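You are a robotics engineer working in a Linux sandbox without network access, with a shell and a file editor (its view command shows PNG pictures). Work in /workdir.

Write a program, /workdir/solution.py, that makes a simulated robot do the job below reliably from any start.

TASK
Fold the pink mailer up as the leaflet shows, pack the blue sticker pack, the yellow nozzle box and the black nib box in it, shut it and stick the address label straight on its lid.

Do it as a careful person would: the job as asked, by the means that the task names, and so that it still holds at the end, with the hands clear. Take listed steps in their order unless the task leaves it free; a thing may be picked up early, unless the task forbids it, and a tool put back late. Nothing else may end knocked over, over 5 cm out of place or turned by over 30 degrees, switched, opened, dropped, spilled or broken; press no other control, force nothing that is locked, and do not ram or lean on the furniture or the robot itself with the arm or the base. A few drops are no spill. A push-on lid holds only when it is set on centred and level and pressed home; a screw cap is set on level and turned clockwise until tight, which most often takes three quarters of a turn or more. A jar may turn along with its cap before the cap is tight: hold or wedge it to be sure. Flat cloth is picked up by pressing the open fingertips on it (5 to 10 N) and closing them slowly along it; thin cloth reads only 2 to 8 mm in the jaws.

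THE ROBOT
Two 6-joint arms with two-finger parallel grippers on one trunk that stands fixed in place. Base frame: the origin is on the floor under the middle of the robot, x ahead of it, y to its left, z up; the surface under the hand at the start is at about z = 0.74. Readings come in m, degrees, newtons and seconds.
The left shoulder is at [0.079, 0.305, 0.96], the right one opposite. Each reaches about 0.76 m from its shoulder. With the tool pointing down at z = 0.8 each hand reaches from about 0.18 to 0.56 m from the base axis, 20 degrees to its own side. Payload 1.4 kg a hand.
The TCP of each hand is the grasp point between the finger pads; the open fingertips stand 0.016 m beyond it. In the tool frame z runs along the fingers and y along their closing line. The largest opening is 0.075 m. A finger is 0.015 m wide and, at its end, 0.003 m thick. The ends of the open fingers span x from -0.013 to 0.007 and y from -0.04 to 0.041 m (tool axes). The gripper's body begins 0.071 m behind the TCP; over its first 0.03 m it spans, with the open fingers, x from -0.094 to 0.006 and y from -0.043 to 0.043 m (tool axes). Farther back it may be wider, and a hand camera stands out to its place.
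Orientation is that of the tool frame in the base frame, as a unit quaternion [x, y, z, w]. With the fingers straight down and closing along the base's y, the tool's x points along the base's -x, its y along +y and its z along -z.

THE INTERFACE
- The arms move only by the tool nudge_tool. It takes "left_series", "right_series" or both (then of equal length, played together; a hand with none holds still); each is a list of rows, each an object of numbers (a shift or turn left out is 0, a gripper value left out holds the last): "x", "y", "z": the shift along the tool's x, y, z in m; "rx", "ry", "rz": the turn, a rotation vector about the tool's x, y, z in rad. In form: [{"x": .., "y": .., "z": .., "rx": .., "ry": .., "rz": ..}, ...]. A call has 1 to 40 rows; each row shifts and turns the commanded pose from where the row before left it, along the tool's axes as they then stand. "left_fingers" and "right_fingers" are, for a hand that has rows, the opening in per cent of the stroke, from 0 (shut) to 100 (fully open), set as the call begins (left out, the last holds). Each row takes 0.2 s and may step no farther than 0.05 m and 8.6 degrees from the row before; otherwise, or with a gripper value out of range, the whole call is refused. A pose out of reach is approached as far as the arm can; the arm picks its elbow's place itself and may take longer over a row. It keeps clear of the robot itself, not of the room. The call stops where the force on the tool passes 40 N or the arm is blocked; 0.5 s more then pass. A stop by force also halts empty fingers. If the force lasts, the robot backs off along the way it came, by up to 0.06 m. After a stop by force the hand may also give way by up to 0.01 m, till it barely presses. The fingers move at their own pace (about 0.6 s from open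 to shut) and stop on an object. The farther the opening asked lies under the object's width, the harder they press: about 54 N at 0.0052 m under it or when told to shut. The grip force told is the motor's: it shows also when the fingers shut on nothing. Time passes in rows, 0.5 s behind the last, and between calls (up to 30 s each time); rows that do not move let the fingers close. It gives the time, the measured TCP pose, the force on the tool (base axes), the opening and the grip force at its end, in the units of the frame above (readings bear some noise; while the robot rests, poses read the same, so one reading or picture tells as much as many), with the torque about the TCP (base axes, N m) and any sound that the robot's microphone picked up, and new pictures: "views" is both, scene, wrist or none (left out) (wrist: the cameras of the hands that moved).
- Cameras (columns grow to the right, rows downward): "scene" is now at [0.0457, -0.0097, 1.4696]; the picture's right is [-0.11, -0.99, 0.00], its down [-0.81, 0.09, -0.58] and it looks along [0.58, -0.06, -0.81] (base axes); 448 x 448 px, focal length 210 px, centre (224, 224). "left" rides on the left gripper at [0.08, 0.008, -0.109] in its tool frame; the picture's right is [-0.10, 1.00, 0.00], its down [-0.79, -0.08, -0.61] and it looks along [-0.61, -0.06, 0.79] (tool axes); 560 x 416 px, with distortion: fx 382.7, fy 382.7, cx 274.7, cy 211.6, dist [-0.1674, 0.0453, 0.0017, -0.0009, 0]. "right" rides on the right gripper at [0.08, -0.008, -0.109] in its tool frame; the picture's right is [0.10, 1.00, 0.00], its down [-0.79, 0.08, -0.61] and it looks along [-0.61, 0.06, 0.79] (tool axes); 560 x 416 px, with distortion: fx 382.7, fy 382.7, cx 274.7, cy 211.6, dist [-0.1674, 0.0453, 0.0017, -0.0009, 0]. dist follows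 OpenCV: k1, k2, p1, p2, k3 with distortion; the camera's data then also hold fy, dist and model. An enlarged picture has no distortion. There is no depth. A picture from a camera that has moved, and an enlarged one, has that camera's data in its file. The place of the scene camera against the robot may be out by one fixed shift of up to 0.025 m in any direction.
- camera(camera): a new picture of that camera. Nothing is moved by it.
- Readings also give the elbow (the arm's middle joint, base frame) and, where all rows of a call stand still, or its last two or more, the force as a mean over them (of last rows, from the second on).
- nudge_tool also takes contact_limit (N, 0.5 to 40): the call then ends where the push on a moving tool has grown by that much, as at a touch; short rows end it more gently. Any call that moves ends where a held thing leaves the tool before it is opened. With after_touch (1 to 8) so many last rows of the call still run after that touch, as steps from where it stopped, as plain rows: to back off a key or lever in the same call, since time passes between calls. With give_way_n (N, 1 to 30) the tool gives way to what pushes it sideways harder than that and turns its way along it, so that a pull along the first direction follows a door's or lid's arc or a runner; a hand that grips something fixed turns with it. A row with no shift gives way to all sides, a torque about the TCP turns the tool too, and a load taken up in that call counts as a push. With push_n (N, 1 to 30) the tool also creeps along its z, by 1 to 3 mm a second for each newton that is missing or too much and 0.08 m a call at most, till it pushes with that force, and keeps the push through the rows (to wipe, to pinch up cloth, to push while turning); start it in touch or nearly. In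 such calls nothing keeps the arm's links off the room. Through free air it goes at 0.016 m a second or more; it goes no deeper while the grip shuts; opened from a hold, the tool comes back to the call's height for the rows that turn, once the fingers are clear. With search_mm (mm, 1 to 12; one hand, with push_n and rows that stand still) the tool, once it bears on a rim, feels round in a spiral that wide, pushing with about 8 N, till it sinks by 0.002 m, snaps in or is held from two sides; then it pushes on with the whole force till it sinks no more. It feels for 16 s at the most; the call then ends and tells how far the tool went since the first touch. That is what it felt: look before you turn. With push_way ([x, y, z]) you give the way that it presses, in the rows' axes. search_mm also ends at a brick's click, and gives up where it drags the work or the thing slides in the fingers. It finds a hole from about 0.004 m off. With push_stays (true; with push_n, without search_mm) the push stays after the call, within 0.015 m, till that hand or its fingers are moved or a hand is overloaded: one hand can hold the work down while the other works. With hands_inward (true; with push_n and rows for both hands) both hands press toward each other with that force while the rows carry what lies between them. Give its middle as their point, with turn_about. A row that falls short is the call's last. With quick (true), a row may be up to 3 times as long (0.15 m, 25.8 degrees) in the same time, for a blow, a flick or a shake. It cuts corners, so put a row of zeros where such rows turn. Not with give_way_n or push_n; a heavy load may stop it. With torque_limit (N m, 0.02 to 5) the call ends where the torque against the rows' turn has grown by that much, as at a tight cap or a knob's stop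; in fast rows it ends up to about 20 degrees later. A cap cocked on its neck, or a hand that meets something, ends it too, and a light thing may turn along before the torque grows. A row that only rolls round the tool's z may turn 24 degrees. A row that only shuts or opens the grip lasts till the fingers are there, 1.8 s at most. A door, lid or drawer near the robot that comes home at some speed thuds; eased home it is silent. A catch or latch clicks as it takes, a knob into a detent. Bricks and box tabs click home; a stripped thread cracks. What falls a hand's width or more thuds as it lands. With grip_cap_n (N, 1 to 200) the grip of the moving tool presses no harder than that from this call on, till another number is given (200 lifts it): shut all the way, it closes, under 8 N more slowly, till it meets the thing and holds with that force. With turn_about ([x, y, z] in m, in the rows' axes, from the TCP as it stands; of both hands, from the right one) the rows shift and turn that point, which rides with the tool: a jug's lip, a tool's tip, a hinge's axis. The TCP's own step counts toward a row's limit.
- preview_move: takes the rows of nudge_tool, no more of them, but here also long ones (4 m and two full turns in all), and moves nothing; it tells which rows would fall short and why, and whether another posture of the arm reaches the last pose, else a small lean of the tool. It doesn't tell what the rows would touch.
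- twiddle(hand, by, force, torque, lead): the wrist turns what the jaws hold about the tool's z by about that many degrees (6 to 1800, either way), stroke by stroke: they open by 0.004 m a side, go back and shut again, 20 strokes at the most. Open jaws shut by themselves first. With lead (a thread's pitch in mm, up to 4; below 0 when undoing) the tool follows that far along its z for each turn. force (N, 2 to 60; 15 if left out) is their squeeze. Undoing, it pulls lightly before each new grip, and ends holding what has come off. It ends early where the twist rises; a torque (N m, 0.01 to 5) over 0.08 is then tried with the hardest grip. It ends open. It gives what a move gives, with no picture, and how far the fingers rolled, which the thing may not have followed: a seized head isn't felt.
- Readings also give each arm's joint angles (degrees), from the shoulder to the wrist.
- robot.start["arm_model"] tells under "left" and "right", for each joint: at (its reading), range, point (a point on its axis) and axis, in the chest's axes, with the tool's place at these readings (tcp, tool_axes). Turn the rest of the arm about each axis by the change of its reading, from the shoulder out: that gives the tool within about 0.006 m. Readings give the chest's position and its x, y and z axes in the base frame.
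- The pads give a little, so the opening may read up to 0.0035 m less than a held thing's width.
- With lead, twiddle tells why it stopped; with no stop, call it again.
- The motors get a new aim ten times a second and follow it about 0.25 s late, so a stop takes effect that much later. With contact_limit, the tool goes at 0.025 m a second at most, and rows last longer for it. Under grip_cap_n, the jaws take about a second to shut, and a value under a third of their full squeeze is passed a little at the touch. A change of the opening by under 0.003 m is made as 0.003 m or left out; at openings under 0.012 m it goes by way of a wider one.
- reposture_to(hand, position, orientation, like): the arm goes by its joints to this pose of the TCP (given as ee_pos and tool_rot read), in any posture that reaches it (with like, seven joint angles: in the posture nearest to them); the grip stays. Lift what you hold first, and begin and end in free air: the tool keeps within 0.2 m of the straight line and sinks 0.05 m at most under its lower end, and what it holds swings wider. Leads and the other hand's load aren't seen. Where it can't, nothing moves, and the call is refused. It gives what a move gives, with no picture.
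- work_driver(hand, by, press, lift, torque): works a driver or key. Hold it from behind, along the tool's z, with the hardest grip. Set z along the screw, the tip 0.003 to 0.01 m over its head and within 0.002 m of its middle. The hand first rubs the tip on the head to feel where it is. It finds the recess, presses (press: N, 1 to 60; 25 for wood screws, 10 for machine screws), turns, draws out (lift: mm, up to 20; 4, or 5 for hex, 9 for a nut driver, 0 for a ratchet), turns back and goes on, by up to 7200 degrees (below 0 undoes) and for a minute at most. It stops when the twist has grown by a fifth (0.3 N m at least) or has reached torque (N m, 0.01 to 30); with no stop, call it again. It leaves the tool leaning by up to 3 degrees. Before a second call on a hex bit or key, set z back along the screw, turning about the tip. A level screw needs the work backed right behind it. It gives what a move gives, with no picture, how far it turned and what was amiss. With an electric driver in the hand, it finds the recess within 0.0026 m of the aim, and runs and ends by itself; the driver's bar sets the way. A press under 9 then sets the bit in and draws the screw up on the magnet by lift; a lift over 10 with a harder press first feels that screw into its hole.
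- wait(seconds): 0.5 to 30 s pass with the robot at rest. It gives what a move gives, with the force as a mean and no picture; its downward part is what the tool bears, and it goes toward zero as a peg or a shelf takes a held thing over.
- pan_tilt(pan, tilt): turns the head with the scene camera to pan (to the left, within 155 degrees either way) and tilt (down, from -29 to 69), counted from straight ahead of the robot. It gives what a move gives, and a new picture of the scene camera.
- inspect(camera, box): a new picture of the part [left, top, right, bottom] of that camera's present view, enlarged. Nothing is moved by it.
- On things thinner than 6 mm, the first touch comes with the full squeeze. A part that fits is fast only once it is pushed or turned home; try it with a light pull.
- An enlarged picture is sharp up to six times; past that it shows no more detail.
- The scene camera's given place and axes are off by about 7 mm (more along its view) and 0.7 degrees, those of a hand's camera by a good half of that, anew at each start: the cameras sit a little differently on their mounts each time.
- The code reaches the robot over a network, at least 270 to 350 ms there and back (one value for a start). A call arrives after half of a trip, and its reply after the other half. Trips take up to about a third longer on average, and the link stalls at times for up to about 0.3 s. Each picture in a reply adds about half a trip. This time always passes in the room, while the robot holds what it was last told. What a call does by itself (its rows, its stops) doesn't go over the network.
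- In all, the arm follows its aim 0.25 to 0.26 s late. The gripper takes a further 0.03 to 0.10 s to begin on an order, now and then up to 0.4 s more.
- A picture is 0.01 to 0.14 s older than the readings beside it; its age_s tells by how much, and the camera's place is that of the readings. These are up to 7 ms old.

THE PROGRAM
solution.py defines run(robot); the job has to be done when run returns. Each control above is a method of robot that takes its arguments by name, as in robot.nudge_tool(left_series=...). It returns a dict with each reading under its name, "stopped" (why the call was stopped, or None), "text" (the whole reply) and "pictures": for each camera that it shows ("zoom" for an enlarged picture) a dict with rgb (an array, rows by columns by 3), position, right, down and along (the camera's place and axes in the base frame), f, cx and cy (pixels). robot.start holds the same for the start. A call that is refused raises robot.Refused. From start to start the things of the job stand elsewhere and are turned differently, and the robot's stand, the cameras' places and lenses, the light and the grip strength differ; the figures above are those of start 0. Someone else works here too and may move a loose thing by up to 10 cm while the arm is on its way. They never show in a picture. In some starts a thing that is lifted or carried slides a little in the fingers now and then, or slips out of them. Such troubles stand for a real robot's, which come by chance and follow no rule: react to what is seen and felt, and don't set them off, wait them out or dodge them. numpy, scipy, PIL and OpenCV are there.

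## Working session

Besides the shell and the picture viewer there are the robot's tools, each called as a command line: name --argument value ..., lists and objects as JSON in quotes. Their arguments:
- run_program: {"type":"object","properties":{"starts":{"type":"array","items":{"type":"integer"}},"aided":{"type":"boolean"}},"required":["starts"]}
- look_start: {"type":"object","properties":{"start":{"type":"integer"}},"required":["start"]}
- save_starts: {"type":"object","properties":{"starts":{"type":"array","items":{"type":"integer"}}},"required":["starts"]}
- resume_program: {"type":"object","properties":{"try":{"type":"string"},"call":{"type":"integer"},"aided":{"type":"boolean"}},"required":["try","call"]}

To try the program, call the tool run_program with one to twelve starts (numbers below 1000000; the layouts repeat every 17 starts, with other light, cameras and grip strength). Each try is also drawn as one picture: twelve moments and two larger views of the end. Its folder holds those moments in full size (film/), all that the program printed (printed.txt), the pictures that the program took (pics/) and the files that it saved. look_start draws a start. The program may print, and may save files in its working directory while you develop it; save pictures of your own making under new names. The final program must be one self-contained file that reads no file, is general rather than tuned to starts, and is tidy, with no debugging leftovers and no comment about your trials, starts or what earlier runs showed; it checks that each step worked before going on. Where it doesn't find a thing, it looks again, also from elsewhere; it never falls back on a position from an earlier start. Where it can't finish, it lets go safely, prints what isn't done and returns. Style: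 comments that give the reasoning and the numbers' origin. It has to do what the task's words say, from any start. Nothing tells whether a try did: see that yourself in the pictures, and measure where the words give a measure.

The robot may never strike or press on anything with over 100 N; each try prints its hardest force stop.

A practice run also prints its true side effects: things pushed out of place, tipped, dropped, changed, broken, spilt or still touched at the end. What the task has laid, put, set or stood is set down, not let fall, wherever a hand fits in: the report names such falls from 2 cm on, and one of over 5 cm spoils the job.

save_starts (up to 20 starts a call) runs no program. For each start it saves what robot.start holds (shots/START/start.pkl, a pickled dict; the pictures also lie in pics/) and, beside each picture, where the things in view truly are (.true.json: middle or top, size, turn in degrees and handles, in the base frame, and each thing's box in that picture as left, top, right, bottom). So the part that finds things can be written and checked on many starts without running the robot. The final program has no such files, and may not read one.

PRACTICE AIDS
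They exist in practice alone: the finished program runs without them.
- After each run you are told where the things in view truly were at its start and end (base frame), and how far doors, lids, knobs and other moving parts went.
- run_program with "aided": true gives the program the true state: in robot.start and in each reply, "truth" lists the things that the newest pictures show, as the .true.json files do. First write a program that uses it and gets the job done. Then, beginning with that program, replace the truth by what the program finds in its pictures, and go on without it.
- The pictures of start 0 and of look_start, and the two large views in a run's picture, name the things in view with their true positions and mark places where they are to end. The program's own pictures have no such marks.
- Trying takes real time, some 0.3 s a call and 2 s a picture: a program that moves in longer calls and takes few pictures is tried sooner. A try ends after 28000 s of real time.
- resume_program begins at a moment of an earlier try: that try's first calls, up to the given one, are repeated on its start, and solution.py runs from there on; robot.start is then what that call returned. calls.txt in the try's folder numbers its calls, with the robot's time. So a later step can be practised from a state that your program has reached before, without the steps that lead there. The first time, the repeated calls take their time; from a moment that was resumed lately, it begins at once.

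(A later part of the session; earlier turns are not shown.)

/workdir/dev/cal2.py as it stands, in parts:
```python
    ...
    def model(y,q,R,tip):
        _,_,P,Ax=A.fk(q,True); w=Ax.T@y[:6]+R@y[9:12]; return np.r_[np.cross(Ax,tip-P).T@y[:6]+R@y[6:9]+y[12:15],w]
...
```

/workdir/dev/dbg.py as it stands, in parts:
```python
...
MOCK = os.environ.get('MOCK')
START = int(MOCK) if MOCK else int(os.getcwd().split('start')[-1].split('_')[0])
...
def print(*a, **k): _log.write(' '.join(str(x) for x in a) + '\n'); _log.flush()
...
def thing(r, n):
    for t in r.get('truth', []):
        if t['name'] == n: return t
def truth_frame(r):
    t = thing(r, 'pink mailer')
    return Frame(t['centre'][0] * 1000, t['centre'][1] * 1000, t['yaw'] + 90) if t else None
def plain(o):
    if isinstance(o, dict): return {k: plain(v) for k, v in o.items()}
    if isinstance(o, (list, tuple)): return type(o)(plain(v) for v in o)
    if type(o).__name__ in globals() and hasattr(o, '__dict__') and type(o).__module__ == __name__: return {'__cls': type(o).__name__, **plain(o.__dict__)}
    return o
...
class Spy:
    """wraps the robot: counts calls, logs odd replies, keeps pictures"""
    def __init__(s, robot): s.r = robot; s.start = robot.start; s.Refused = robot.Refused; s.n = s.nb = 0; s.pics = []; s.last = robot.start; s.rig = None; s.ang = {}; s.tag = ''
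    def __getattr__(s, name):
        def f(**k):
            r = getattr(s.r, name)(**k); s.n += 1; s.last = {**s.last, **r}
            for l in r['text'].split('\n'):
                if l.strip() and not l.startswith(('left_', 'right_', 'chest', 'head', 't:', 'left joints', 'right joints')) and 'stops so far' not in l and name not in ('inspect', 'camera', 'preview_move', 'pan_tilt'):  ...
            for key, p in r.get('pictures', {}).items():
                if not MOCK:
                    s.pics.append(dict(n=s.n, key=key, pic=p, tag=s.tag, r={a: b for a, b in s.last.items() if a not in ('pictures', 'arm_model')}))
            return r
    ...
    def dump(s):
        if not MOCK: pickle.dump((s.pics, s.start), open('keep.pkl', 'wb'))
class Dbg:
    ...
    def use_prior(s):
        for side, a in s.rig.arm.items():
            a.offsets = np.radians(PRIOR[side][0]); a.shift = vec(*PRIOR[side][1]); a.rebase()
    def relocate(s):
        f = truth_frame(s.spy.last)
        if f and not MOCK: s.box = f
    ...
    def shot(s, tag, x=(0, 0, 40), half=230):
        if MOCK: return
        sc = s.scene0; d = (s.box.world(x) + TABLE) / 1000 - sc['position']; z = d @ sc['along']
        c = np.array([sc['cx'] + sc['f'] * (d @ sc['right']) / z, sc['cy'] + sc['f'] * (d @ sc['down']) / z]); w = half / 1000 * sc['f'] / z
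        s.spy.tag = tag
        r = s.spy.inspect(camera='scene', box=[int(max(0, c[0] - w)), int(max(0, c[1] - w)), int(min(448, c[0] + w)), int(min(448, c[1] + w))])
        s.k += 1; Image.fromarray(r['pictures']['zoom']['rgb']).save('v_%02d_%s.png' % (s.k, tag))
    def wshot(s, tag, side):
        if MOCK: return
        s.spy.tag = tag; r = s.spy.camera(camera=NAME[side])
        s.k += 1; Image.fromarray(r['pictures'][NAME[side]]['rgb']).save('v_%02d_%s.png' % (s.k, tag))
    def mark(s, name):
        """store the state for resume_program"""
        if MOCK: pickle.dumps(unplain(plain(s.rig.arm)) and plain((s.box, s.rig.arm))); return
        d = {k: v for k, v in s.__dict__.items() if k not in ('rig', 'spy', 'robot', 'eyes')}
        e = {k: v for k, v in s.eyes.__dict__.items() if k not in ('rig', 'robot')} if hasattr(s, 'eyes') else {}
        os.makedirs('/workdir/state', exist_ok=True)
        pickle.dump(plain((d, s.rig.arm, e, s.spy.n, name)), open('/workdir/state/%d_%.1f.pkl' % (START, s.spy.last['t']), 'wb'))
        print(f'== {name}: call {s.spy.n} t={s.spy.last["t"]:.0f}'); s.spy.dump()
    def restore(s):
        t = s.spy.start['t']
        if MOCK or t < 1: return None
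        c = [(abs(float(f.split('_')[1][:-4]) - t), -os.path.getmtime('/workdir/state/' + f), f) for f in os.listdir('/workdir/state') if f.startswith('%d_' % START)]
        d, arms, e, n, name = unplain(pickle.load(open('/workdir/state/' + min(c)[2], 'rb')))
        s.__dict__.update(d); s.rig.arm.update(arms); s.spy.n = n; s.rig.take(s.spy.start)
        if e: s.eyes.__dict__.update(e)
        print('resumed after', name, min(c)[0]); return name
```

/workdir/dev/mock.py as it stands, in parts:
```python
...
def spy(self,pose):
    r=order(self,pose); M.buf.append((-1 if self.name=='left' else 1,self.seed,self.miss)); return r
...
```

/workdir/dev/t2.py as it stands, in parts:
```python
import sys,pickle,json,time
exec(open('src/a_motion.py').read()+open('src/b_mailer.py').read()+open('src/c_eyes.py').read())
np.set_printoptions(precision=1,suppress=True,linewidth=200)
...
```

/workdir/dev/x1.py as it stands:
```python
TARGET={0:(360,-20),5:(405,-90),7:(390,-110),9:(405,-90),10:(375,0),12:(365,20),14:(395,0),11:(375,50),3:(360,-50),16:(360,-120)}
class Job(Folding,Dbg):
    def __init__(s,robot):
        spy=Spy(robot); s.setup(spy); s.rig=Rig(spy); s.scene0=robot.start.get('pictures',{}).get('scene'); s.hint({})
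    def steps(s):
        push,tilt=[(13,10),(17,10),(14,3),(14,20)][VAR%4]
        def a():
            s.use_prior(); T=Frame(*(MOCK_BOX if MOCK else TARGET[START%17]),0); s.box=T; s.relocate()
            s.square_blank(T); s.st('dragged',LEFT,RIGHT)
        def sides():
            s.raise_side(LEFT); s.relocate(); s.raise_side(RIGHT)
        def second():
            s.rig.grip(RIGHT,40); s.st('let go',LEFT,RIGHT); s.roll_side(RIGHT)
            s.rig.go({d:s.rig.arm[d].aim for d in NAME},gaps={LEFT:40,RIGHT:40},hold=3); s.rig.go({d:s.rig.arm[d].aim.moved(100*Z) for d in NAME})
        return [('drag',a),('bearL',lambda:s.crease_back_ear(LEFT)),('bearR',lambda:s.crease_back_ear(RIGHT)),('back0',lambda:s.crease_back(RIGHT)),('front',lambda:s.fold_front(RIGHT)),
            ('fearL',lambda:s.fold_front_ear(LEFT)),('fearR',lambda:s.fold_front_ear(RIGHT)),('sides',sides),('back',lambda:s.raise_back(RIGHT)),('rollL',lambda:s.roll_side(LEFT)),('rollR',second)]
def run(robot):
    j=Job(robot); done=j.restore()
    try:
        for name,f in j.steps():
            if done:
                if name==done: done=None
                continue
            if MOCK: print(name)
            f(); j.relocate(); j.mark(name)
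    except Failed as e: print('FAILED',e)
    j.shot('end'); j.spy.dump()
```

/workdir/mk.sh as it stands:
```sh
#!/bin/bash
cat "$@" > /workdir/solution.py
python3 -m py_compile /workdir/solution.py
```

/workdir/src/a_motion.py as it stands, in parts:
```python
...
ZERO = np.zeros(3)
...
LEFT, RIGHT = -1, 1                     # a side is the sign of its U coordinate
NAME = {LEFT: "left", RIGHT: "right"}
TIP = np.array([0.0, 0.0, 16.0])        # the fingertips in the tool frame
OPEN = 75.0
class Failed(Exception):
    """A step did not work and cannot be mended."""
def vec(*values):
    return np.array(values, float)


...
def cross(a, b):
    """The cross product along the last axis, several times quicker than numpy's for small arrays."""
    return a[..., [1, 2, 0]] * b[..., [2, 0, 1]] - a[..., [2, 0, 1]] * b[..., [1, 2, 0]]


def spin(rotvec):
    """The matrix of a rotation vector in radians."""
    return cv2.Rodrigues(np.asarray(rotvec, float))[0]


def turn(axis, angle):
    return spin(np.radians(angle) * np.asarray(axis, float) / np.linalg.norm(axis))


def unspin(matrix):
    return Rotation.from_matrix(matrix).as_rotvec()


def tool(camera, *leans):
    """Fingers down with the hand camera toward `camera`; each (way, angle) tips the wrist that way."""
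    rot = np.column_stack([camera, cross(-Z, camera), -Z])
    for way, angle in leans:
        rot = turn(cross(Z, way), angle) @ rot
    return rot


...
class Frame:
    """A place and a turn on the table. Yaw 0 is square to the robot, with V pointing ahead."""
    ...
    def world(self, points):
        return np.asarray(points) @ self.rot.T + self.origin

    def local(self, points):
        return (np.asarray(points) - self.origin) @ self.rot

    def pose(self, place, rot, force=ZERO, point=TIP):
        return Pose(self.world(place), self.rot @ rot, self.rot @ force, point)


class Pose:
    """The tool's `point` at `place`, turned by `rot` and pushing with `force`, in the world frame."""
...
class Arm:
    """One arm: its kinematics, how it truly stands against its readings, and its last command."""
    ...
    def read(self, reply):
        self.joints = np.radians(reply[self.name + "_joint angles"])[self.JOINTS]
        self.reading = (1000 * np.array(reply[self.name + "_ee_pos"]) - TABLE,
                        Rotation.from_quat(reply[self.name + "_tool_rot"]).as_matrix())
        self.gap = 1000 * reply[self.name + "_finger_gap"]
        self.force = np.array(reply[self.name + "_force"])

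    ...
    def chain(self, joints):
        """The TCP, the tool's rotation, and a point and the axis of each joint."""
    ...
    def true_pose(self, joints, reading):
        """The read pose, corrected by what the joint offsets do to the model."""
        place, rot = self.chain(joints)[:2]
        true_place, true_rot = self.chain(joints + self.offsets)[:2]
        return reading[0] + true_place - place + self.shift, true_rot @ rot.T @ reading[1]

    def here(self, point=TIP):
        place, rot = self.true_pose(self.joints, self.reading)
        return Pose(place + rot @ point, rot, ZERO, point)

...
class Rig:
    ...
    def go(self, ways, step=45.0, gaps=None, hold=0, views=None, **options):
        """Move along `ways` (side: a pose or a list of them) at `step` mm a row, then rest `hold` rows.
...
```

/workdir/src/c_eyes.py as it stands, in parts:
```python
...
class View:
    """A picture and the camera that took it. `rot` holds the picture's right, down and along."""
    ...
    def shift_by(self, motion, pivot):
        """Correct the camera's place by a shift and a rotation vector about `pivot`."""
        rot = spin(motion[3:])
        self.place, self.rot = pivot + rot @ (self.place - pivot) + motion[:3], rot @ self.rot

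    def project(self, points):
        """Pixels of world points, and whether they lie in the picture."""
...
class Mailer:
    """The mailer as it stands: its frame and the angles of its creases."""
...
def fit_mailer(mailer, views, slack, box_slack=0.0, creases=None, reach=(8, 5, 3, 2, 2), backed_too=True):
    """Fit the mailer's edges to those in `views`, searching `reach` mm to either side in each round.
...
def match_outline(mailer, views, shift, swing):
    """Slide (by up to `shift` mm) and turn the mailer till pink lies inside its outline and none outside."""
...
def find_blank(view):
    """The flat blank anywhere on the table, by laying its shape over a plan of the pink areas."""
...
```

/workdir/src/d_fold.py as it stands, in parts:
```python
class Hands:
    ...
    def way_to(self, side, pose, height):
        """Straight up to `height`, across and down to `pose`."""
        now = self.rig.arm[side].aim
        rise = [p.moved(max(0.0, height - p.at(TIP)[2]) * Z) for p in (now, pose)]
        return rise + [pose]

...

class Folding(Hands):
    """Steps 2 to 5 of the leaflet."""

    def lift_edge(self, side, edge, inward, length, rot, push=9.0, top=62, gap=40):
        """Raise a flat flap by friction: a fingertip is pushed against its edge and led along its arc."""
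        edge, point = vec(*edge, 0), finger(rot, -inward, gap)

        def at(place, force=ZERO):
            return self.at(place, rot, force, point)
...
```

```bash
cd /workdir; python3 - <<'E'
s=open('src/c_eyes.py').read()
s+='''

class HandView(View):
    """A hand camera's picture, placed by the arm's calibration instead of its bare readings."""

    def __init__(self, picture, arm):
        super().__init__(picture)
        self.arm, self.joints, self.reading, self.gap = arm, arm.joints, arm.reading, arm.gap
        self.on_tool = (self.place - arm.reading[0]) @ arm.reading[1], arm.reading[1].T @ self.rot
        self.seat()

    def seat(self):
        self.tool = place, rot = self.arm.true_pose(self.joints, self.reading)
        self.place = place + rot @ (self.on_tool[0] + self.arm.mount[:3])
        self.rot = rot @ spin(self.arm.mount[3:]) @ self.on_tool[1]

    def tips(self):
        """The pixels at which the front corners of the two fingertips should be."""
        corners = [TIP + vec(6, side * (self.gap / 2 + 1.5), 0) for side in NAME]
        return self.project(corners @ self.tool[1].T + self.tool[0])[0]


def seen_tips(views):
    """The apexes of the dark fingers in a hand's pictures; they stay put while the background changes."""
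    light = np.percentile([view.light for view in views], 75, axis=0).astype(np.float32)
    found = []
    for left, top in (views[0].tips() - [26, 24]).astype(int):
        window = cv2.resize(light[top:top + 64, left:left + 52], None, fx=4, fy=4, interpolation=cv2.INTER_CUBIC)
        dark = window < (np.percentile(window, 8) + np.median(window[:40])) / 2
        _, labels, stats, _ = cv2.connectedComponentsWithStats(dark.astype(np.uint8))
        label = 1 + stats[1:, 4].argmax()
        row = stats[label, 1]
        columns = np.nonzero(labels[min(row + 10, 255)] == label)[0]
        # 2.5 px under its apex a finger is 9 px wide; any other shape is something else.
        good = 28 <= len(columns) <= 44
        found.append((left + columns.mean() / 4 - 0.4, top + row / 4 - 0.5) if good else (np.nan, np.nan))
    return np.array(found)


def calibrate(arms, views, box):
    """Fit the arms' errors and the blank's frame to pictures of the flat blank and of the fingertips.

    Returns the frame and by how many mm each picture disagrees with the fitted model.
    """
    # The spreads of joint offsets, shoulder place and camera mount, and of the blank's first estimate.
    prior = np.r_[np.tile(np.r_[np.radians([1.5, 1.5, 1.5, 3, 3, 3]), [6.0] * 3, [3.0] * 3, [0.008] * 3], 2), 20, 20, 3]
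    tips = {arm: seen_tips([view for view in views if view.arm is arm]) for arm in arms}
    firsts = {view.arm: view for view in views}

    def apply(values):
        for arm, own in zip(arms, values[:36].reshape(2, 18)):
            arm.offsets, arm.shift, arm.mount = own[:6], own[6:9], own[9:15]
        for view in views:
            view.seat()
        return Frame(*(box.origin[:2] + values[-3:-1]), box.yaw + values[-1])

    def errors(values):
        frame = apply(values)
        return [np.r_[frame.world(place) - view.place, unspin(frame.rot @ rot @ view.rot.T)]
                for view, place, rot, _ in measured]

    def residuals(values):
        poses = [whiten @ error for error, (*_, whiten) in zip(errors(values), measured)]
        fingers = [np.nan_to_num(firsts[arm].tips() - tips[arm]).ravel() for arm in arms]
        return np.concatenate([*poses, *fingers, values / prior])

    values = np.zeros(len(prior))
    for first_round in (True, False, False):
        blank, measured = Mailer(apply(values), {}), []
        for view in views:
            start = match_outline(blank, [view], 55, 8) if first_round else blank
            slack, reach = ((15, 0.06), (14, 10, 6, 3, 2, 2)) if first_round else ((5, 0.02), (6, 4, 2, 2))
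            _, information, share = fit_mailer(start, [view], slack, reach=reach, backed_too=False)
            if sum(found for found, _ in share.values()) >= 40:
                # Edges are found to 0.3 mm, and the arm's model holds to about 0.7 mm and 0.15 degrees.
                spread = 0.1 * np.linalg.inv(information)[3:, 3:] + np.diag([0.7] * 3 + [0.0025] * 3) ** 2
                measured.append((view, start.box.local(view.place), start.box.rot.T @ view.rot,
                                 np.linalg.inv(np.linalg.cholesky(spread))))
        values = least_squares(residuals, values, x_scale=prior, loss="soft_l1", f_scale=2.0, max_nfev=25).x
    return apply(values), [(view, np.linalg.norm(error[:3])) for error, (view, *_) in zip(errors(values), measured)]
'''
s=s.replace("np.r_[np.tile(np.r_[np.radians([1.5, 1.5, 1.5, 3, 3, 3]), [6.0] * 3, [3.0] * 3, [0.008] * 3], 2), 20, 20, 3]","np.r_[np.tile(np.r_[np.radians([1.5] * 3 + [3] * 3), [6.0] * 3, [3.0] * 3, [0.008] * 3], 2), 20, 20, 3]").replace("values[:36].reshape(2, 18)","values[:30].reshape(2, 15)").replace("own[9:15]","own[9:]")
open('src/c_eyes.py','w').write(s)
E
cat > dev/t3.py <<'E'
import sys,pickle,json,time
exec(open('src/a_motion.py').read()+open('src/b_mailer.py').read()+open('src/c_eyes.py').read())
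np.set_printoptions(precision=1,suppress=True,linewidth=200)
for run,sel in (('019_start24',range(12)),('019_start24',range(0,12,2)),('019_start24',range(1,12,2)),('019_start41',range(12))):
    keep,st=pickle.load(open(f'runs/{run}/keep.pkl','rb')); A={NAME[s]:Arm(st,s) for s in NAME}; views=[]
    for h in A:
        ks=[k for k in keep if k['h']==h]
        for i in sel:
            if i<len(ks): A[h].read(ks[i]['r']); views.append(HandView(ks[i]['pic'],A[h]))
    T=[t for t in st['truth'] if t['name']=='pink mailer'][0]; tf=Frame(T['centre'][0]*1000,T['centre'][1]*1000,T['yaw']+90)
    t=time.time(); f,e=calibrate(list(A.values()),views,Frame(*(tf.origin[:2]+[15,-12]),tf.yaw+1))
    print(run,f.origin-tf.origin,round(f.yaw-tf.yaw,1),np.array([x for _,x in e]),round(time.time()-t,1))
    for h,a in A.items(): 
        vs=[v for v in views if v.arm is a]; print('  ',np.degrees(a.offsets),a.shift,a.mount[:3],np.degrees(a.mount[3:]),(vs[0].tips()-seen_tips(vs)).ravel())
E
python3 dev/t3.py
```

```text
019_start24 [11.9 -0.3  0. ] -0.5 [1.8 1.9 1.6 3.1 1.  0.8 1.5 1.6 1.9 2.  3.2 1.2 1.8 1.  2.5 1.6 1.4 1.  1.3 1.  1.1 1.2 1.1] 10.6
   [ 0.  -0.6  0.7 -2.6  1.6 -4.7] [-0.2 -7.   1.5] [-7.2  0.8  4.5] [0.5 0.3 0.1] [-6.1 -2.8 -4.3 -4. ]
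   [-0.2 -0.7  0.8 -2.6  2.2 -0.3] [0.5 5.5 1.2] [-0.7 -1.9 -2.8] [-0.2  0.1  0. ] [-0.2 -3.1  0.1 -5.3]
019_start24 [12.5  0.5  0. ] -0.4 [1.6 1.3 0.6 1.8 2.4 1.  0.6 0.9 0.6 0.6 1.6] 5.4
   [ 0.  -0.2  0.5 -2.6  1.8 -4.7] [ 0.2 -6.5  3.2] [-6.7  0.8  5.1] [0.5 0.  0.1] [-6.  -2.5 -3.7 -3.6]
   [ 0.  -0.5  0.2 -2.1  2.3 -0.3] [0.  5.1 2.5] [-1.2 -2.2 -0.5] [-0.3 -0.   0.1] [-1.4 -1.9  1.9 -4.3]
019_start24 [ 8.8 -0.9  0. ] -0.4 [2.1 2.2 1.2 1.2 1.7 3.  1.8 1.8 1.4 0.6 1.  0.6] 5.2
   [ 0.3 -1.4  1.6 -2.9  1.2 -4.2] [-0.1 -6.1 -2. ] [-7.5  0.4  3.2] [0.1 0.5 0.1] [-6.9 -2.3 -7.2 -4.5]
   [-0.  -1.4  1.8 -3.1  2.  -0.2] [ 0.6  4.8 -0.2] [-1.  -1.6 -4.5] [-0.   0.2  0. ] [ 0.8 -4.5 -0.3 -6.5]
019_start41 [11.7 -1.3  0. ] -0.3 [1.7 1.6 1.7 2.7 1.1 1.2 1.2 1.2 1.8 1.7 0.8 1.4 2.7 1.4 2.7 1.3 0.8 1.  1.1 1.5 1.4 1.  2.2] 9.9
   [ 0.1 -0.1  0.3 -2.5  2.  -4.8] [-0.2 -6.   2.4] [ 3.1 -2.8 -2.5] [-0.   0.1  0.3] [-1.5 -2.6 -0.9 -2.5]
   [-0.1 -0.9  0.9 -2.7  2.1 -0. ] [0.5 4.8 0.4] [-5.5  1.5  4.1] [ 0.  -0.4 -0.1] [ 3.  -5.   3.5 -5.8]
```

```bash
cd /workdir; cat > dev/t4.py <<'E'
import sys,pickle,json,time
exec(open('src/a_motion.py').read()+open('src/b_mailer.py').read()+open('src/c_eyes.py').read())
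np.set_printoptions(precision=1,suppress=True,linewidth=200)
for run in ('019_start24','019_start41'):
  keep,st=pickle.load(open(f'runs/{run}/keep.pkl','rb')); A={NAME[s]:Arm(st,s) for s in NAME}
  for h,a in A.items():
    ks=[k for k in keep if k['h']==h]; M=[]
    a.offsets=np.radians([0,-.8,.7,-2.3,1.8,-4.4 if h=='left' else 0]); a.shift=vec(-8,-7 if h=='left' else 3,-2)
    for k in ks:
        a.read(k['r']); v=HandView(k['pic'],a); T=[t for t in k['r']['truth']+st['truth'] if t['name']=='pink mailer'][0]; tf=Frame(T['centre'][0]*1000,T['centre'][1]*1000,T['yaw']+90)
        _,info,sh=fit_mailer(Mailer(tf,{}),[v],(8,.03),reach=(12,8,5,3,2,2),backed_too=False)
        if sum(f for f,_ in sh.values())>40: M.append((v,v.place,v.rot,0.03*np.linalg.inv(info)[3:,3:]))
    vs=[m[0] for m in M if m[0].gap>74]; tp=seen_tips(vs); print(run,h,len(M),[round(m[0].gap) for m in M])
    def pred(y,v):
        p,R,P,X=a.chain(v.joints); com=p+R@vec(-35,0,-110); tau=cross(X,com-P)[:,2]/100*-1
        dq=y[:6]+y[18:24]*tau+y[24:30]*np.tanh(tau*10)
        p2,R2=a.chain(v.joints+dq)[:2]; pl=v.reading[0]+p2-p+y[6:9]; Rt=R2@R.T@v.reading[1]; pl=pl+Rt@y[15:18]
        Rb=spin(y[30:33]); pl=a.points[0]+Rb@(pl-a.points[0]); Rt=Rb@Rt
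        v.tool=pl,Rt; v.place=pl+Rt@(v.on_tool[0]+y[9:12]); v.rot=Rt@spin(y[12:15])@v.on_tool[1]
    base=np.r_[[.04]*6,[8]*3,[3]*3,[.008]*3,[1e-4]*3,[1e-7]*15]
    for name,ex in (('base',{}),('tool',{(15,18):5}),('sag',{(18,24):.01}),('play',{(24,30):.01}),('tilt',{(30,33):.01}),('tool+tilt',{(15,18):5,(30,33):.01}),('all',{(15,18):5,(18,24):.01,(30,33):.01})):
        pr=base.copy()
        for (i,j),s in ex.items(): pr[i:j]=s
        def err(y):
            o=[]
            for v,p,R,C in M: pred(y,v); o.append(np.r_[p-v.place,unspin(R@v.rot.T)])
            return np.array(o)
        W=[np.linalg.inv(np.linalg.cholesky(C+np.diag([.5]*3+[.002]*3)**2)) for *_,C in M]
        f=lambda y:np.r_[np.concatenate([w@e for w,e in zip(W,err(y))]),np.nan_to_num(vs[0].tips()-tp).ravel()/.3,y/pr]
        r=least_squares(f,np.zeros(33),x_scale=pr); y=r.x; e=err(y)
        tipe=np.array([x[:3]+np.cross(x[3:],m[0].tool[0]-m[0].place) for x,m in zip(e,M)])
        print(f'  {name:9s} chi {2*r.cost:.0f} tip',np.sqrt((tipe**2).mean(0)),'dq',np.degrees(y[:6]),'sh',y[6:9],'mnt',y[9:12],*[(y[i:j]*(1 if i==15 else 57.3)) for i,j in ex])
E
python3 dev/t4.py
```

```text
019_start24 left 15 [75, 75, 75, 75, 75, 75, 75, 75, 75, 75, 0, 0, 0, 0, 0]
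  base      chi 1958 tip [1.9 2.7 3.6] dq [-0.4 -2.4  2.6 -2.9  1.9 -5.2] sh [ -8.8 -13.3  -2.5] mnt [-5.7 -0.6  4.3]
  tool      chi 1780 tip [1.8 2.1 3.4] dq [ 0.1 -2.9  3.2 -2.9  1.8 -4.4] sh [ -7.6 -13.   -5.5] mnt [-5.2 -0.8  4.1] [-2.3  4.  -1.6]
  sag       chi 1591 tip [1.8 2.6 3.1] dq [-0.4  4.   2.1 -3.9  1.4 -5.4] sh [-12.2  -9.2   5.7] mnt [-5.8 -2.1  3.8] [-0.  -1.1 -0.1  0.9  0.7 -1.3]
  play      chi 1867 tip [1.9 2.5 3.5] dq [-0.5 -2.4  2.7 -3.2  1.9 -5.2] sh [ -9.5 -13.6  -2.5] mnt [-6.1 -0.3  3.8] [-0.  -0.1  0.2 -0.   0.4 -1.3]
  tilt      chi 1918 tip [1.9 2.5 3.6] dq [-0.3 -2.8  2.6 -3.   1.3 -5. ] sh [ -8.6 -11.9  -1.7] mnt [-5.7 -0.6  4. ] [0.8 0.  0. ]
  tool+tilt chi 1745 tip [1.8 1.9 3.4] dq [ 0.2 -2.9  3.2 -3.   1.1 -4.2] sh [ -6.9 -12.   -5.2] mnt [-5.3 -0.9  4. ] [-1.9  4.2 -2. ] [ 0.6 -0.4  0. ]
  all       chi 1469 tip [1.7 2.  3. ] dq [ 0.1  3.2  3.1 -3.7  1.  -4.6] sh [-9.6 -9.3  2.2] mnt [-5.6 -2.4  3.7] [-0.8  3.8 -0.8] [-0.  -1.  -0.3  1.2  0.7 -1.1] [-0.  -0.6  0. ]
019_start24 right 15 [75, 75, 75, 75, 75, 75, 75, 75, 75, 75, 0, 0, 0, 0, 0]
  base      chi 423 tip [1.8 1.2 1.1] dq [ 0.2 -1.1  0.9 -2.6  2.   0.2] sh [-8.9  3.4  0.6] mnt [ 0.1 -2.4 -1.9]
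  tool      chi 380 tip [1.7 1.1 1. ] dq [ 0.3 -1.4  1.4 -2.7  2.   0.2] sh [-8.3  4.1 -1. ] mnt [ 0.7 -2.5 -2. ] [-2.2  0.  -1.7]
  sag       chi 358 tip [1.6 1.2 0.8] dq [ 0.2 -0.4 -0.  -3.2  1.9  0.1] sh [-9.7  2.9  4.1] mnt [ 0.1 -2.1 -1.8] [ 0.  -0.1  0.5  0.2  0.9 -0.8]
  play      chi 365 tip [1.7 1.1 1.1] dq [ 0.2 -1.1  1.  -2.8  1.9 -0.1] sh [-9.4  3.7  0.7] mnt [-0.1 -2.  -2.2] [-0.  -0.1  0.1  0.1  0.2 -0.8]
  tilt      chi 422 tip [1.8 1.3 1.1] dq [ 0.2 -1.   0.9 -2.5  2.   0.2] sh [-8.9  3.4  0.6] mnt [ 0.2 -2.4 -1.9] [ 0.  -0.1  0. ]
  tool+tilt chi 376 tip [1.7 1.2 1. ] dq [ 0.3 -1.   1.4 -2.7  2.   0.2] sh [-8.2  4.4 -1.1] mnt [ 0.8 -2.5 -1.9] [-2.3  0.  -1.8] [ 0.2 -0.3  0. ]
  all       chi 318 tip [1.6 1.2 0.7] dq [ 0.3  0.   0.3 -3.2  1.7  0.2] sh [-8.6  3.6  3.2] mnt [ 0.8 -2.1 -2. ] [-2.  -0.3  0.3] [-0.   0.   0.5  0.2  1.4 -0.5] [ 0.4 -0.9  0. ]
019_start41 left 15 [75, 75, 75, 75, 75, 75, 75, 75, 75, 75, 0, 0, 0, 0, 0]
  base      chi 1618 tip [2.  2.4 3.8] dq [ 0.3 -2.2  2.2 -2.6  2.4 -4.3] sh [-6.6 -8.  -2.6] mnt [ 3.7 -1.9 -1.7]
  tool      chi 1535 tip [1.8 1.9 3.8] dq [ 0.6 -2.4  2.6 -2.7  2.4 -3.8] sh [-6.  -7.9 -5.2] mnt [ 4.3 -1.9 -1.8] [-2.   2.2 -2.3]
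  sag       chi 1139 tip [2.  2.3 3.1] dq [ 0.3  5.9 -0.2 -4.2  1.9 -4.6] sh [-11.3  -3.2   9.9] mnt [ 3.6 -3.8 -2.2] [ 0.  -1.4  0.6  0.8  0.3 -1.4]
  play      chi 1531 tip [1.9 2.2 3.8] dq [ 0.2 -2.1  2.3 -3.   2.4 -4.4] sh [-7.6 -8.4 -2.4] mnt [ 3.4 -1.6 -2.4] [ 0.  -0.1  0.1  0.   0.3 -1.4]
  tilt      chi 1593 tip [2.  2.3 3.8] dq [ 0.3 -2.2  2.2 -2.7  1.9 -4.2] sh [-6.4 -7.  -2.1] mnt [ 3.8 -1.9 -1.9] [ 0.5 -0.2 -0. ]
  tool+tilt chi 1513 tip [1.8 1.8 3.8] dq [ 0.6 -2.2  2.6 -2.8  1.8 -3.7] sh [-5.4 -7.2 -5. ] mnt [ 4.2 -2.  -1.8] [-1.6  2.4 -2.6] [ 0.3 -0.4 -0. ]
  all       chi 1108 tip [1.9 2.  3.2] dq [ 0.5  6.   0.3 -4.2  1.7 -4.2] sh [-9.8 -3.4  8.6] mnt [ 3.7 -3.9 -2.2] [-0.3  1.9 -0.2] [-0.  -1.3  0.5  0.9  0.6 -1.3] [-0.3 -0.6 -0. ]
019_start41 right 15 [75, 75, 75, 75, 75, 75, 75, 75, 75, 75, 0, 0, 0, 0, 0]
  base      chi 539 tip [1.9 1.5 1.6] dq [-0.  -1.2  1.1 -2.7  2.1 -0.1] sh [-10.    5.4   1.3] mnt [-4.1  2.2  4.9]
  tool      chi 475 tip [1.8 1.3 1.4] dq [ 0.2 -1.5  1.6 -2.8  2.   0.2] sh [-8.9  6.2 -1. ] mnt [-3.6  2.2  4.9] [-2.3 -1.2 -2.2]
  sag       chi 490 tip [1.8 1.4 1.4] dq [-0.  -0.9  0.6 -3.2  2.  -0.1] sh [-10.3   5.    3.7] mnt [-4.2  2.3  5. ] [-0.  -0.   0.3  0.2  1.1 -0.7]
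  play      chi 490 tip [1.9 1.4 1.6] dq [-0.1 -1.2  1.2 -3.   2.  -0.2] sh [-10.3   5.6   1.4] mnt [-4.3  2.4  4.6] [-0.  -0.1  0.1  0.1  0.3 -0.8]
  tilt      chi 532 tip [1.9 1.5 1.6] dq [-0.1 -1.1  1.1 -2.7  2.3 -0.1] sh [-10.1   5.8   1.2] mnt [-4.1  2.1  4.9] [0.2 0.1 0. ]
  tool+tilt chi 463 tip [1.8 1.2 1.4] dq [ 0.1 -1.2  1.6 -2.8  2.3  0.2] sh [-8.9  6.8 -1.3] mnt [-3.5  2.2  5. ] [-2.6 -1.  -2.3] [ 0.4 -0.1  0. ]
  all       chi 421 tip [1.8 1.2 1.3] dq [ 0.2 -0.5  1.  -3.1  2.1  0.2] sh [-8.9  6.3  1.6] mnt [-3.5  2.4  5. ] [-2.3 -1.3 -0.7] [ 0.   0.1  0.3  0.1  1.5 -0.3] [ 0.7 -0.8  0. ]
```

```bash
cd /workdir; sed -i "s/ks=\[k for k in keep if k\['h'\]==h\]; M=\[\]/ks=[k for k in keep if k['h']==h][:10]; M=[]/" dev/t4.py; python3 dev/t4.py | grep -v "tilt \|play" | cut -c1-210; sed -i "s/range(12)/range(10)/g; s/range(0,12,2)/range(0,10,2)/; s/range(1,12,2)/range(1,10,2)/" dev/t3.py; python3 dev/t3.py
```

```text
019_start24 left 10 [75, 75, 75, 75, 75, 75, 75, 75, 75, 75]
  base      chi 1285 tip [1.7 2.5 3.9] dq [ 0.  -3.4  1.8 -1.3  2.4 -4.3] sh [ -6.2 -12.9 -12.8] mnt [-5.4  0.3  4.2]
  tool      chi 1127 tip [1.  1.7 3.7] dq [ 0.4 -4.   2.5 -1.2  2.3 -3.7] sh [ -4.7 -13.4 -17.9] mnt [-4.8  0.1  4.5] [-2.6  3.  -4.1]
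  sag       chi 772 tip [0.9 2.4 3.1] dq [ 0.2  6.9 -4.  -4.5  1.9 -4.4] sh [-13.1  -5.8  10.7] mnt [-5.4 -1.3  4.1] [-0.  -1.6  2.1 -0.1  0.5 -1. ]
  all       chi 681 tip [1.  1.8 2.8] dq [ 0.4  8.  -3.9 -5.   2.3 -4. ] sh [-12.5  -6.3  14. ] mnt [-5.2 -1.7  4. ] [-0.6  2.9  1.5] [ 0.  -1.7  2.3  0.   0.8 -0.7] [-0.8 -0.3 -0. ]
019_start24 right 10 [75, 75, 75, 75, 75, 75, 75, 75, 75, 75]
  base      chi 135 tip [1.  0.9 0.6] dq [ 0.2 -0.5 -0.1 -2.   1.9  0.2] sh [-11.7   1.9  -0.8] mnt [ 0.5 -2.1 -2. ]
  tool      chi 122 tip [1.  0.8 0.6] dq [ 0.3 -0.7  0.3 -2.1  1.9  0.2] sh [-10.8   2.5  -1.6] mnt [ 0.8 -2.1 -2. ] [-1.4 -0.1 -0.9]
  sag       chi 104 tip [0.7 1.  0.7] dq [ 0.2 -0.6 -0.4 -1.9  1.9  0.1] sh [-12.    2.   -1.8] mnt [ 0.4 -2.1 -1.9] [-0.  -0.   0.   0.7  0.6 -0.5]
  all       chi 85 tip [0.7 0.9 0.5] dq [ 0.2 -0.  -0.1 -1.9  1.7  0.1] sh [-10.8   2.5  -1.9] mnt [ 0.9 -2.  -1.9] [-1.2  0.   0.2] [-0.   0.1  0.1  0.7  1.1 -0.3] [ 0.4 -0.8  0. ]
019_start41 left 10 [75, 75, 75, 75, 75, 75, 75, 75, 75, 75]
  base      chi 1128 tip [1.7 2.5 3.8] dq [ 0.2 -3.4  2.1 -1.4  2.4 -4.2] sh [ -4.5 -10.8 -11. ] mnt [ 3.8 -2.  -2.4]
  tool      chi 1005 tip [1.2 1.5 3.6] dq [ 0.4 -3.9  2.7 -1.3  2.4 -3.8] sh [ -3.  -11.8 -16.8] mnt [ 4.2 -2.  -1.8] [-1.8  2.2 -5.2]
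  sag       chi 623 tip [1.1 2.  2.8] dq [ 0.3  7.2 -3.4 -4.8  2.  -4.4] sh [-11.4  -4.1  13.3] mnt [ 3.9 -3.6 -2.4] [ 0.  -1.7  2.1 -0.3  0.4 -1. ]
  all       chi 572 tip [1.1 1.7 2.6] dq [ 0.5  8.2 -3.  -5.1  2.3 -4.1] sh [-10.7  -5.   14.7] mnt [ 3.8 -3.8 -2.2] [ 0.3  2.1 -0.3] [ 0.  -1.7  2.  -0.2  0.7 -0.8] [-0.7 -0.3  0. ]
019_start41 right 10 [75, 75, 75, 75, 75, 75, 75, 75, 75, 75]
  base      chi 207 tip [1.2 1.3 1.1] dq [ 0.  -0.5 -0.3 -2.   2.1  0.1] sh [-13.2   3.1  -1.1] mnt [-3.9  2.1  5.1]
  tool      chi 175 tip [1.1 0.9 1. ] dq [ 0.2 -0.8  0.5 -2.3  2.1  0.3] sh [-11.8   3.9  -0.9] mnt [-3.5  2.2  5. ] [-2.  -1.1 -0.8]
  sag       chi 167 tip [0.9 1.3 1.1] dq [-0.  -0.7 -0.6 -1.8  2.1  0. ] sh [-13.3   3.2  -2.1] mnt [-4.   2.1  5.1] [ 0.   0.   0.1  0.8  0.7 -0.6]
  all       chi 130 tip [0.8 1.  1. ] dq [ 0.1 -0.  -0.1 -2.2  1.9  0.2] sh [-11.6   3.9  -0.7] mnt [-3.4  2.3  5. ] [-1.8 -1.   0.6] [-0.   0.1  0.2  0.6  1.4 -0.3] [ 0.5 -0.9  0. ]
019_start24 [13.6 -0.6  0. ] -0.4 [1.3 1.8 1.2 3.6 1.1 0.7 1.8 1.8 2.  1.1 2.2 0.8 2.8 0.9 1.6 1.2 1.5 0.3 1.2] 9.1
   [ 0.   0.2 -0.8 -1.9  1.8 -4.9] [-0.5 -5.   0.8] [-6.2 -1.4  5.2] [ 0.5  0.2 -0.2] [-0.8 -0.8  1.5 -0.6]
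   [-0.2 -0.3 -0.1 -2.2  2.1 -0.1] [0.6 3.8 1. ] [ 0.3 -2.1 -1.9] [-0.2  0.1 -0.2] [-0.8  0.2 -0.2 -1.1]
019_start24 [9.1 5.4 0. ] 0.5 [2.  1.4 9.7 4.1 1.3 1.  0.7 0.6 1.  0.6] 4.6
   [ 0.2 -1.9  1.6 -2.4  2.6 -3.7] [ 0.6 -5.2 -3.7] [-4.5  0.4  4.5] [ 1.2 -0.1 -0.1] [ 0.4 -0.6  0.2  0.5]
   [ 0.8 -0.1 -0.5 -1.8  2.2 -0.1] [-0.1  3.4  0.2] [ 0.6 -2.4 -1.4] [-0.2 -0.1 -0.3] [-0.8  0.3  0.1 -0.7]
019_start24 [11.9 -0.6  0. ] -0.4 [1.6 3.3 1.2 1.7 2.1 2.  2.6 1.6 0.9 1.2] 4.8
   [ 0.1 -0.4 -0.4 -1.9  1.5 -4.9] [-0.3 -4.5 -2.2] [-6.3 -2.1  4.5] [ 0.3  0.5 -0.3] [-0.9  0.7  0.2  0.5]
   [-0.1 -0.6  0.6 -2.7  2.   0. ] [0.6 3.4 1.5] [ 0.3 -1.6 -2.4] [ 0.1  0.2 -0.2] [-0.5  0.6 -0.2 -0.6]
019_start41 [13.2 -0.2  0. ] -0.2 [1.7 1.6 1.6 3.  1.2 0.9 1.  1.2 1.9 1.3 3.  0.7 3.5 1.2 1.1 0.8 1.7 0.7 1.4] 8.7
   [-0.   0.  -0.2 -2.1  1.9 -4.7] [ 0.2 -5.   1.8] [ 3.5 -3.1 -2. ] [-0.1  0.1  0.4] [-1.  -0.4 -0.5 -0.4]
   [-0.1 -0.4 -0.4 -2.   2.1 -0.1] [-0.   3.7 -0.8] [-4.   2.3  5.4] [ 0.  -0.3 -0.1] [ 0.4  0.2  1.4 -0.7]
```

```bash
cd /workdir; python3 - <<'E'
s=open('src/c_eyes.py').read()
s=s.replace("fingers = [np.nan_to_num(firsts[arm].tips() - tips[arm]).ravel() for arm in arms]","fingers = [2 * np.nan_to_num(firsts[arm].tips() - tips[arm]).ravel() for arm in arms]")
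s=s.replace('''        values = least_squares(residuals, values, x_scale=prior, loss="soft_l1", f_scale=2.0, max_nfev=25).x
''','''        values = least_squares(residuals, values, x_scale=prior, loss="soft_l1" if first_round else "cauchy",
                               f_scale=3.0, max_nfev=12).x
''')
open('src/c_eyes.py','w').write(s)
s=open('src/d_fold.py').read()
i=s.index('class Folding(Hands)')
open('src/d_hands.py','w').write(s[:i].rstrip()+'\n')
open('src/f_fold.py','w').write('\n\n'+s[i:].replace('Folding(Hands)','Folding(Seeing)'))
E
rm src/d_fold.py
cat > src/e_seeing.py <<'E'


class Seeing(Hands):
    """Finding the mailer, and keeping track of it."""

    def hand_views(self):
        return [HandView(self.rig.reply["pictures"][arm.name], arm)
                for arm in self.rig.arm.values() if arm.name in self.rig.reply["pictures"]]

    def scene_view(self, points=None):
        """The head camera's picture, enlarged around `points`, and corrected once the camera is calibrated."""
        if points is None:
            view = View(self.rig.robot.camera(camera="scene")["pictures"]["scene"])
        else:
            pixels = self.scene.project(points)[0]
            middle, half = (pixels.min(0) + pixels.max(0)) / 2, max(38, np.ptp(pixels, axis=0).max() / 2 + 4)
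            size = np.array(self.scene.light.shape[::-1] * 2)
            window = np.r_[middle - half, middle + half].clip(0, size).astype(int).tolist()
            view = View(self.rig.robot.inspect(camera="scene", box=window)["pictures"]["zoom"])
        view.shift_by(self.scene_error, view.place)
        return view

    def park(self):
        """Both hands up and out to the sides, where they hide nothing from the head camera."""
        self.rig.go({s: self.way_to(s, Pose(vec(250, -s * 440, 240), tool(-U)), 200) for s in NAME},
                    gaps={LEFT: OPEN, RIGHT: OPEN})

    def find_mailer(self):
        self.scene_error = np.zeros(6)
        self.park()
        self.scene = self.scene_view()
        self.box = find_blank(self.scene)
        if self.box is None:
            raise Failed("the flat mailer is not to be seen")

    def calibrate_arms(self):
        """Picture the blank from postures like those of the work to come, and fit the arms' errors."""
        stand = Frame(np.clip(self.box.origin[0], 350, 400), np.clip(self.box.origin[1], -90, 90), 0)
        views = []
        for u, v, z, swing, forward, outward in ((130, 70, 170, 0, 5, 10), (110, 110, 130, 0, 35, 12), (140, -20, 125, 0, 0, 28),
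                                                 (100, 20, 150, 45, 18, 18), (90, -20, 125, 90, 5, 30), (105, -40, 190, 80, 12, 12)):
            poses = {s: stand.pose(vec(s * u, v, z), tool(turn(Z, s * swing) @ -V, (-V, forward), (s * U, outward)))
                     for s in NAME}
            self.rig.go(poses, hold=2, views="wrist")
            self.st('view') #dbg
            if MOCK: continue #dbg
            views += self.hand_views()
        if MOCK: return #dbg
        self.box, errors = calibrate(list(self.rig.arm.values()), views, self.box)
        print('cal', np.array([e for _, e in errors]), *[f'\n  {np.degrees(a.offsets)} {a.shift} {a.mount[:3]}' for a in self.rig.arm.values()]) #dbg
        for arm in self.rig.arm.values():
            arm.aim, arm.seed = arm.here(), arm.joints + arm.offsets
        blank = Mailer(self.box, {})
        start, place, rot = match_outline(blank, [self.scene], 50, 3), self.scene.place, self.scene.rot
        self.scene.shift_by(np.r_[self.box.origin - start.box.origin, ZERO], place)
        fit_mailer(blank, [self.scene], (15, 0.012), reach=(12, 8, 6, 6), backed_too=False)
        self.scene_error = np.r_[self.scene.place - place, unspin(self.scene.rot @ rot.T)]
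E
python3 - <<'E'
s=open('/workdir/dev/dbg.py').read()
s=s.replace("s.n += 1; s.last = {**s.last, **r}\n","s.n += 1; s.last = {**s.last, **r}\n            if not MOCK: s.calls.append(dict(n=s.n, name=name, k=k, r={a: b for a, b in r.items() if a not in ('pictures', 'arm_model')}))\n").replace("s.pics = []; s.last","s.pics = []; s.calls = []; s.last")
s=s.replace("pickle.dump((s.pics, s.start), open('keep.pkl', 'wb'))","pickle.dump((s.pics, s.start), open('keep.pkl', 'wb')); pickle.dump(s.calls, open('calls.pkl', 'wb'))")
s=s.replace('''def truth_frame(r):
    t = thing(r, 'pink mailer')
    return Frame(t['centre'][0] * 1000, t['centre'][1] * 1000, t['yaw'] + 90) if t else None''','''GAUGE = [Frame(0, 0, 90)]
def truth_frame(r):
    t = thing(r, 'pink mailer')
    return Frame(*GAUGE[0].world(vec(*t['centre']) * 1000)[:2], t['yaw'] + GAUGE[0].yaw) if t else None''')
s=s.replace("    def relocate(s):",'''    def set_gauge(s):
        if MOCK: return
        f = truth_frame(s.spy.last); dy = s.box.yaw - f.yaw; s.gauge = GAUGE[0] = Frame(*(s.box.origin - turn(Z, dy) @ f.origin)[:2], 90 + dy)
        print('gauge', s.box.origin - f.origin, round(dy, 1), 'scene', s.scene_error[:3], np.degrees(s.scene_error[3:]))
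    def relocate(s):''')
s=s.replace("        if e: s.eyes.__dict__.update(e)\n","        GAUGE[0] = s.gauge\n")
s=s.replace("    def wshot(s, tag, side):",'''    def snap(s, tag, wrist=True):
        """pictures for the offline data set"""
        if MOCK: return
        s.spy.tag = tag; s.shot(tag)
        if wrist:
            for side in NAME: s.wshot(tag + NAME[side][0].upper(), side)
    def wshot(s, tag, side):''')
s=s.replace("s.spy.n, name), open('/workdir/state/%d_%.1f.pkl' % (START, s.spy.last['t']), 'wb'))","s.spy.n, name), open('/workdir/state/%d_%.1f.pkl' % (START, s.spy.last['t']), 'wb')); pickle.dump(plain((s.rig.arm, s.gauge, s.scene_error)), open('cal.pkl', 'wb'))")
s=s.replace("not in ('rig', 'spy', 'robot', 'eyes')","not in ('rig', 'spy', 'robot', 'eyes', 'scene0')")
open('/workdir/dev/dbg.py','w').write(s)
s=open('/workdir/dev/x1.py').read()
s=s.replace('''            s.use_prior(); T=Frame(*(MOCK_BOX if MOCK else TARGET[START%17]),0); s.box=T; s.relocate()
''','''            T=Frame(*(MOCK_BOX if MOCK else TARGET[START%17]),0)
''').replace("        def a():","        def cal():\n            s.box=Frame(*MOCK_BOX,0) if MOCK else None\n            s.park() if MOCK else s.find_mailer()\n            s.calibrate_arms(); s.set_gauge()\n        def a():").replace("[('drag',a)","[('cal',cal),('drag',a)")
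s=s.replace("s.scene0=robot.start.get('pictures',{}).get('scene'); ","").replace("f(); j.relocate(); j.mark(name)","f(); j.relocate()\n            if name!='cal': j.snap(name)\n            j.mark(name)")
open('/workdir/dev/x1.py','w').write(s)
s=open('/workdir/dev/dbg.py').read()
i=s.index("        sc = s.scene0"); j=s.index("        s.k += 1; Image.fromarray(r['pictures']['zoom']")
s=s[:i]+"        s.spy.tag = tag; s.scene_view(s.box.world([[-half, 0, 0], [half, 0, 0], [0, -140, 0], [0, 200, 200]])); r = s.spy.last\n"+s[j:]
open('/workdir/dev/dbg.py','w').write(s)
E
cat > b.sh <<'E'
#!/bin/bash
cd /workdir; ./mk.sh src/a_*.py src/b_*.py src/c_*.py dev/dbg.py src/[d-w]_*.py dev/$1.py
E
./b.sh x1; python3 dev/mock.py 9 395,-90;  python3 dev/mock.py 14 395,0 | head -20
```

```text
cal
drag
bearL
bearR
back0
  ear held plates=0(r:f+b/('back ear', 1))
front
  hop arms=9(plate/f+b)
  before card=9(l:plate/('back ear', -1))
  flat arms=27(plate/f-b) card=10(r:plate/('front ear', 1))
fearL
  wall held card=9(l:plate/('back ear', -1)) plates=0(r:f+b/front)
  clamped plates=0(l:f+b/front)
fearR
  wall held plates=0(l:f+b/front)
  clamped plates=0(r:f-b/front)
sides
back
  ear held card=7(l:plate/('front ear', -1)) plates=0(r:f+b/('back ear', 1))
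  46 tau4 plates=0(r:f+b/('back ear', 1))
rollL
  ready card=7(l:plate/('front ear', -1))
  0 plates=0(l:f+b/('front ear', -1))
rollR
  0 plates=0(r:f+b/('front ear', 1))
time 332
cal
drag
bearL
bearR
back0
  ear held plates=0(r:f+b/('back ear', 1))
front
  hop arms=9(plate/f+b)
  before card=9(l:plate/('back ear', -1))
  flat arms=27(plate/f-b) card=10(r:plate/('front ear', 1))
fearL
  wall held card=9(l:plate/('back ear', -1)) plates=0(r:f+b/front)
  clamped plates=0(l:f+b/front)
fearR
  wall held plates=0(l:f+b/front)
  clamped plates=0(r:f-b/front)
sides
back
  hop joint=4(r4)
  ear held card=7(l:plate/('front ear', -1)) plates=0(r:f+b/('back ear', 1))Traceback (most recent call last):
  File "/workdir/dev/mock.py", line 57, in <module>
    S.run(M); print('time',round(M.t))
    ~~~~~^^^
  File "/workdir/solution.py", line 1083, in run
    if MOCK: print(name)
             ~~~~~^^^^^^
  File "/workdir/solution.py", line 628, in print
    def print(*a, **k): _log.write(' '.join(str(x) for x in a) + '\n'); _log.flush()
                                                                        ~~~~~~~~~~^^
BrokenPipeError: [Errno 32] Broken pipe
Exception ignored on flushing sys.stdout:
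BrokenPipeError: [Errno 32] Broken pipe
```

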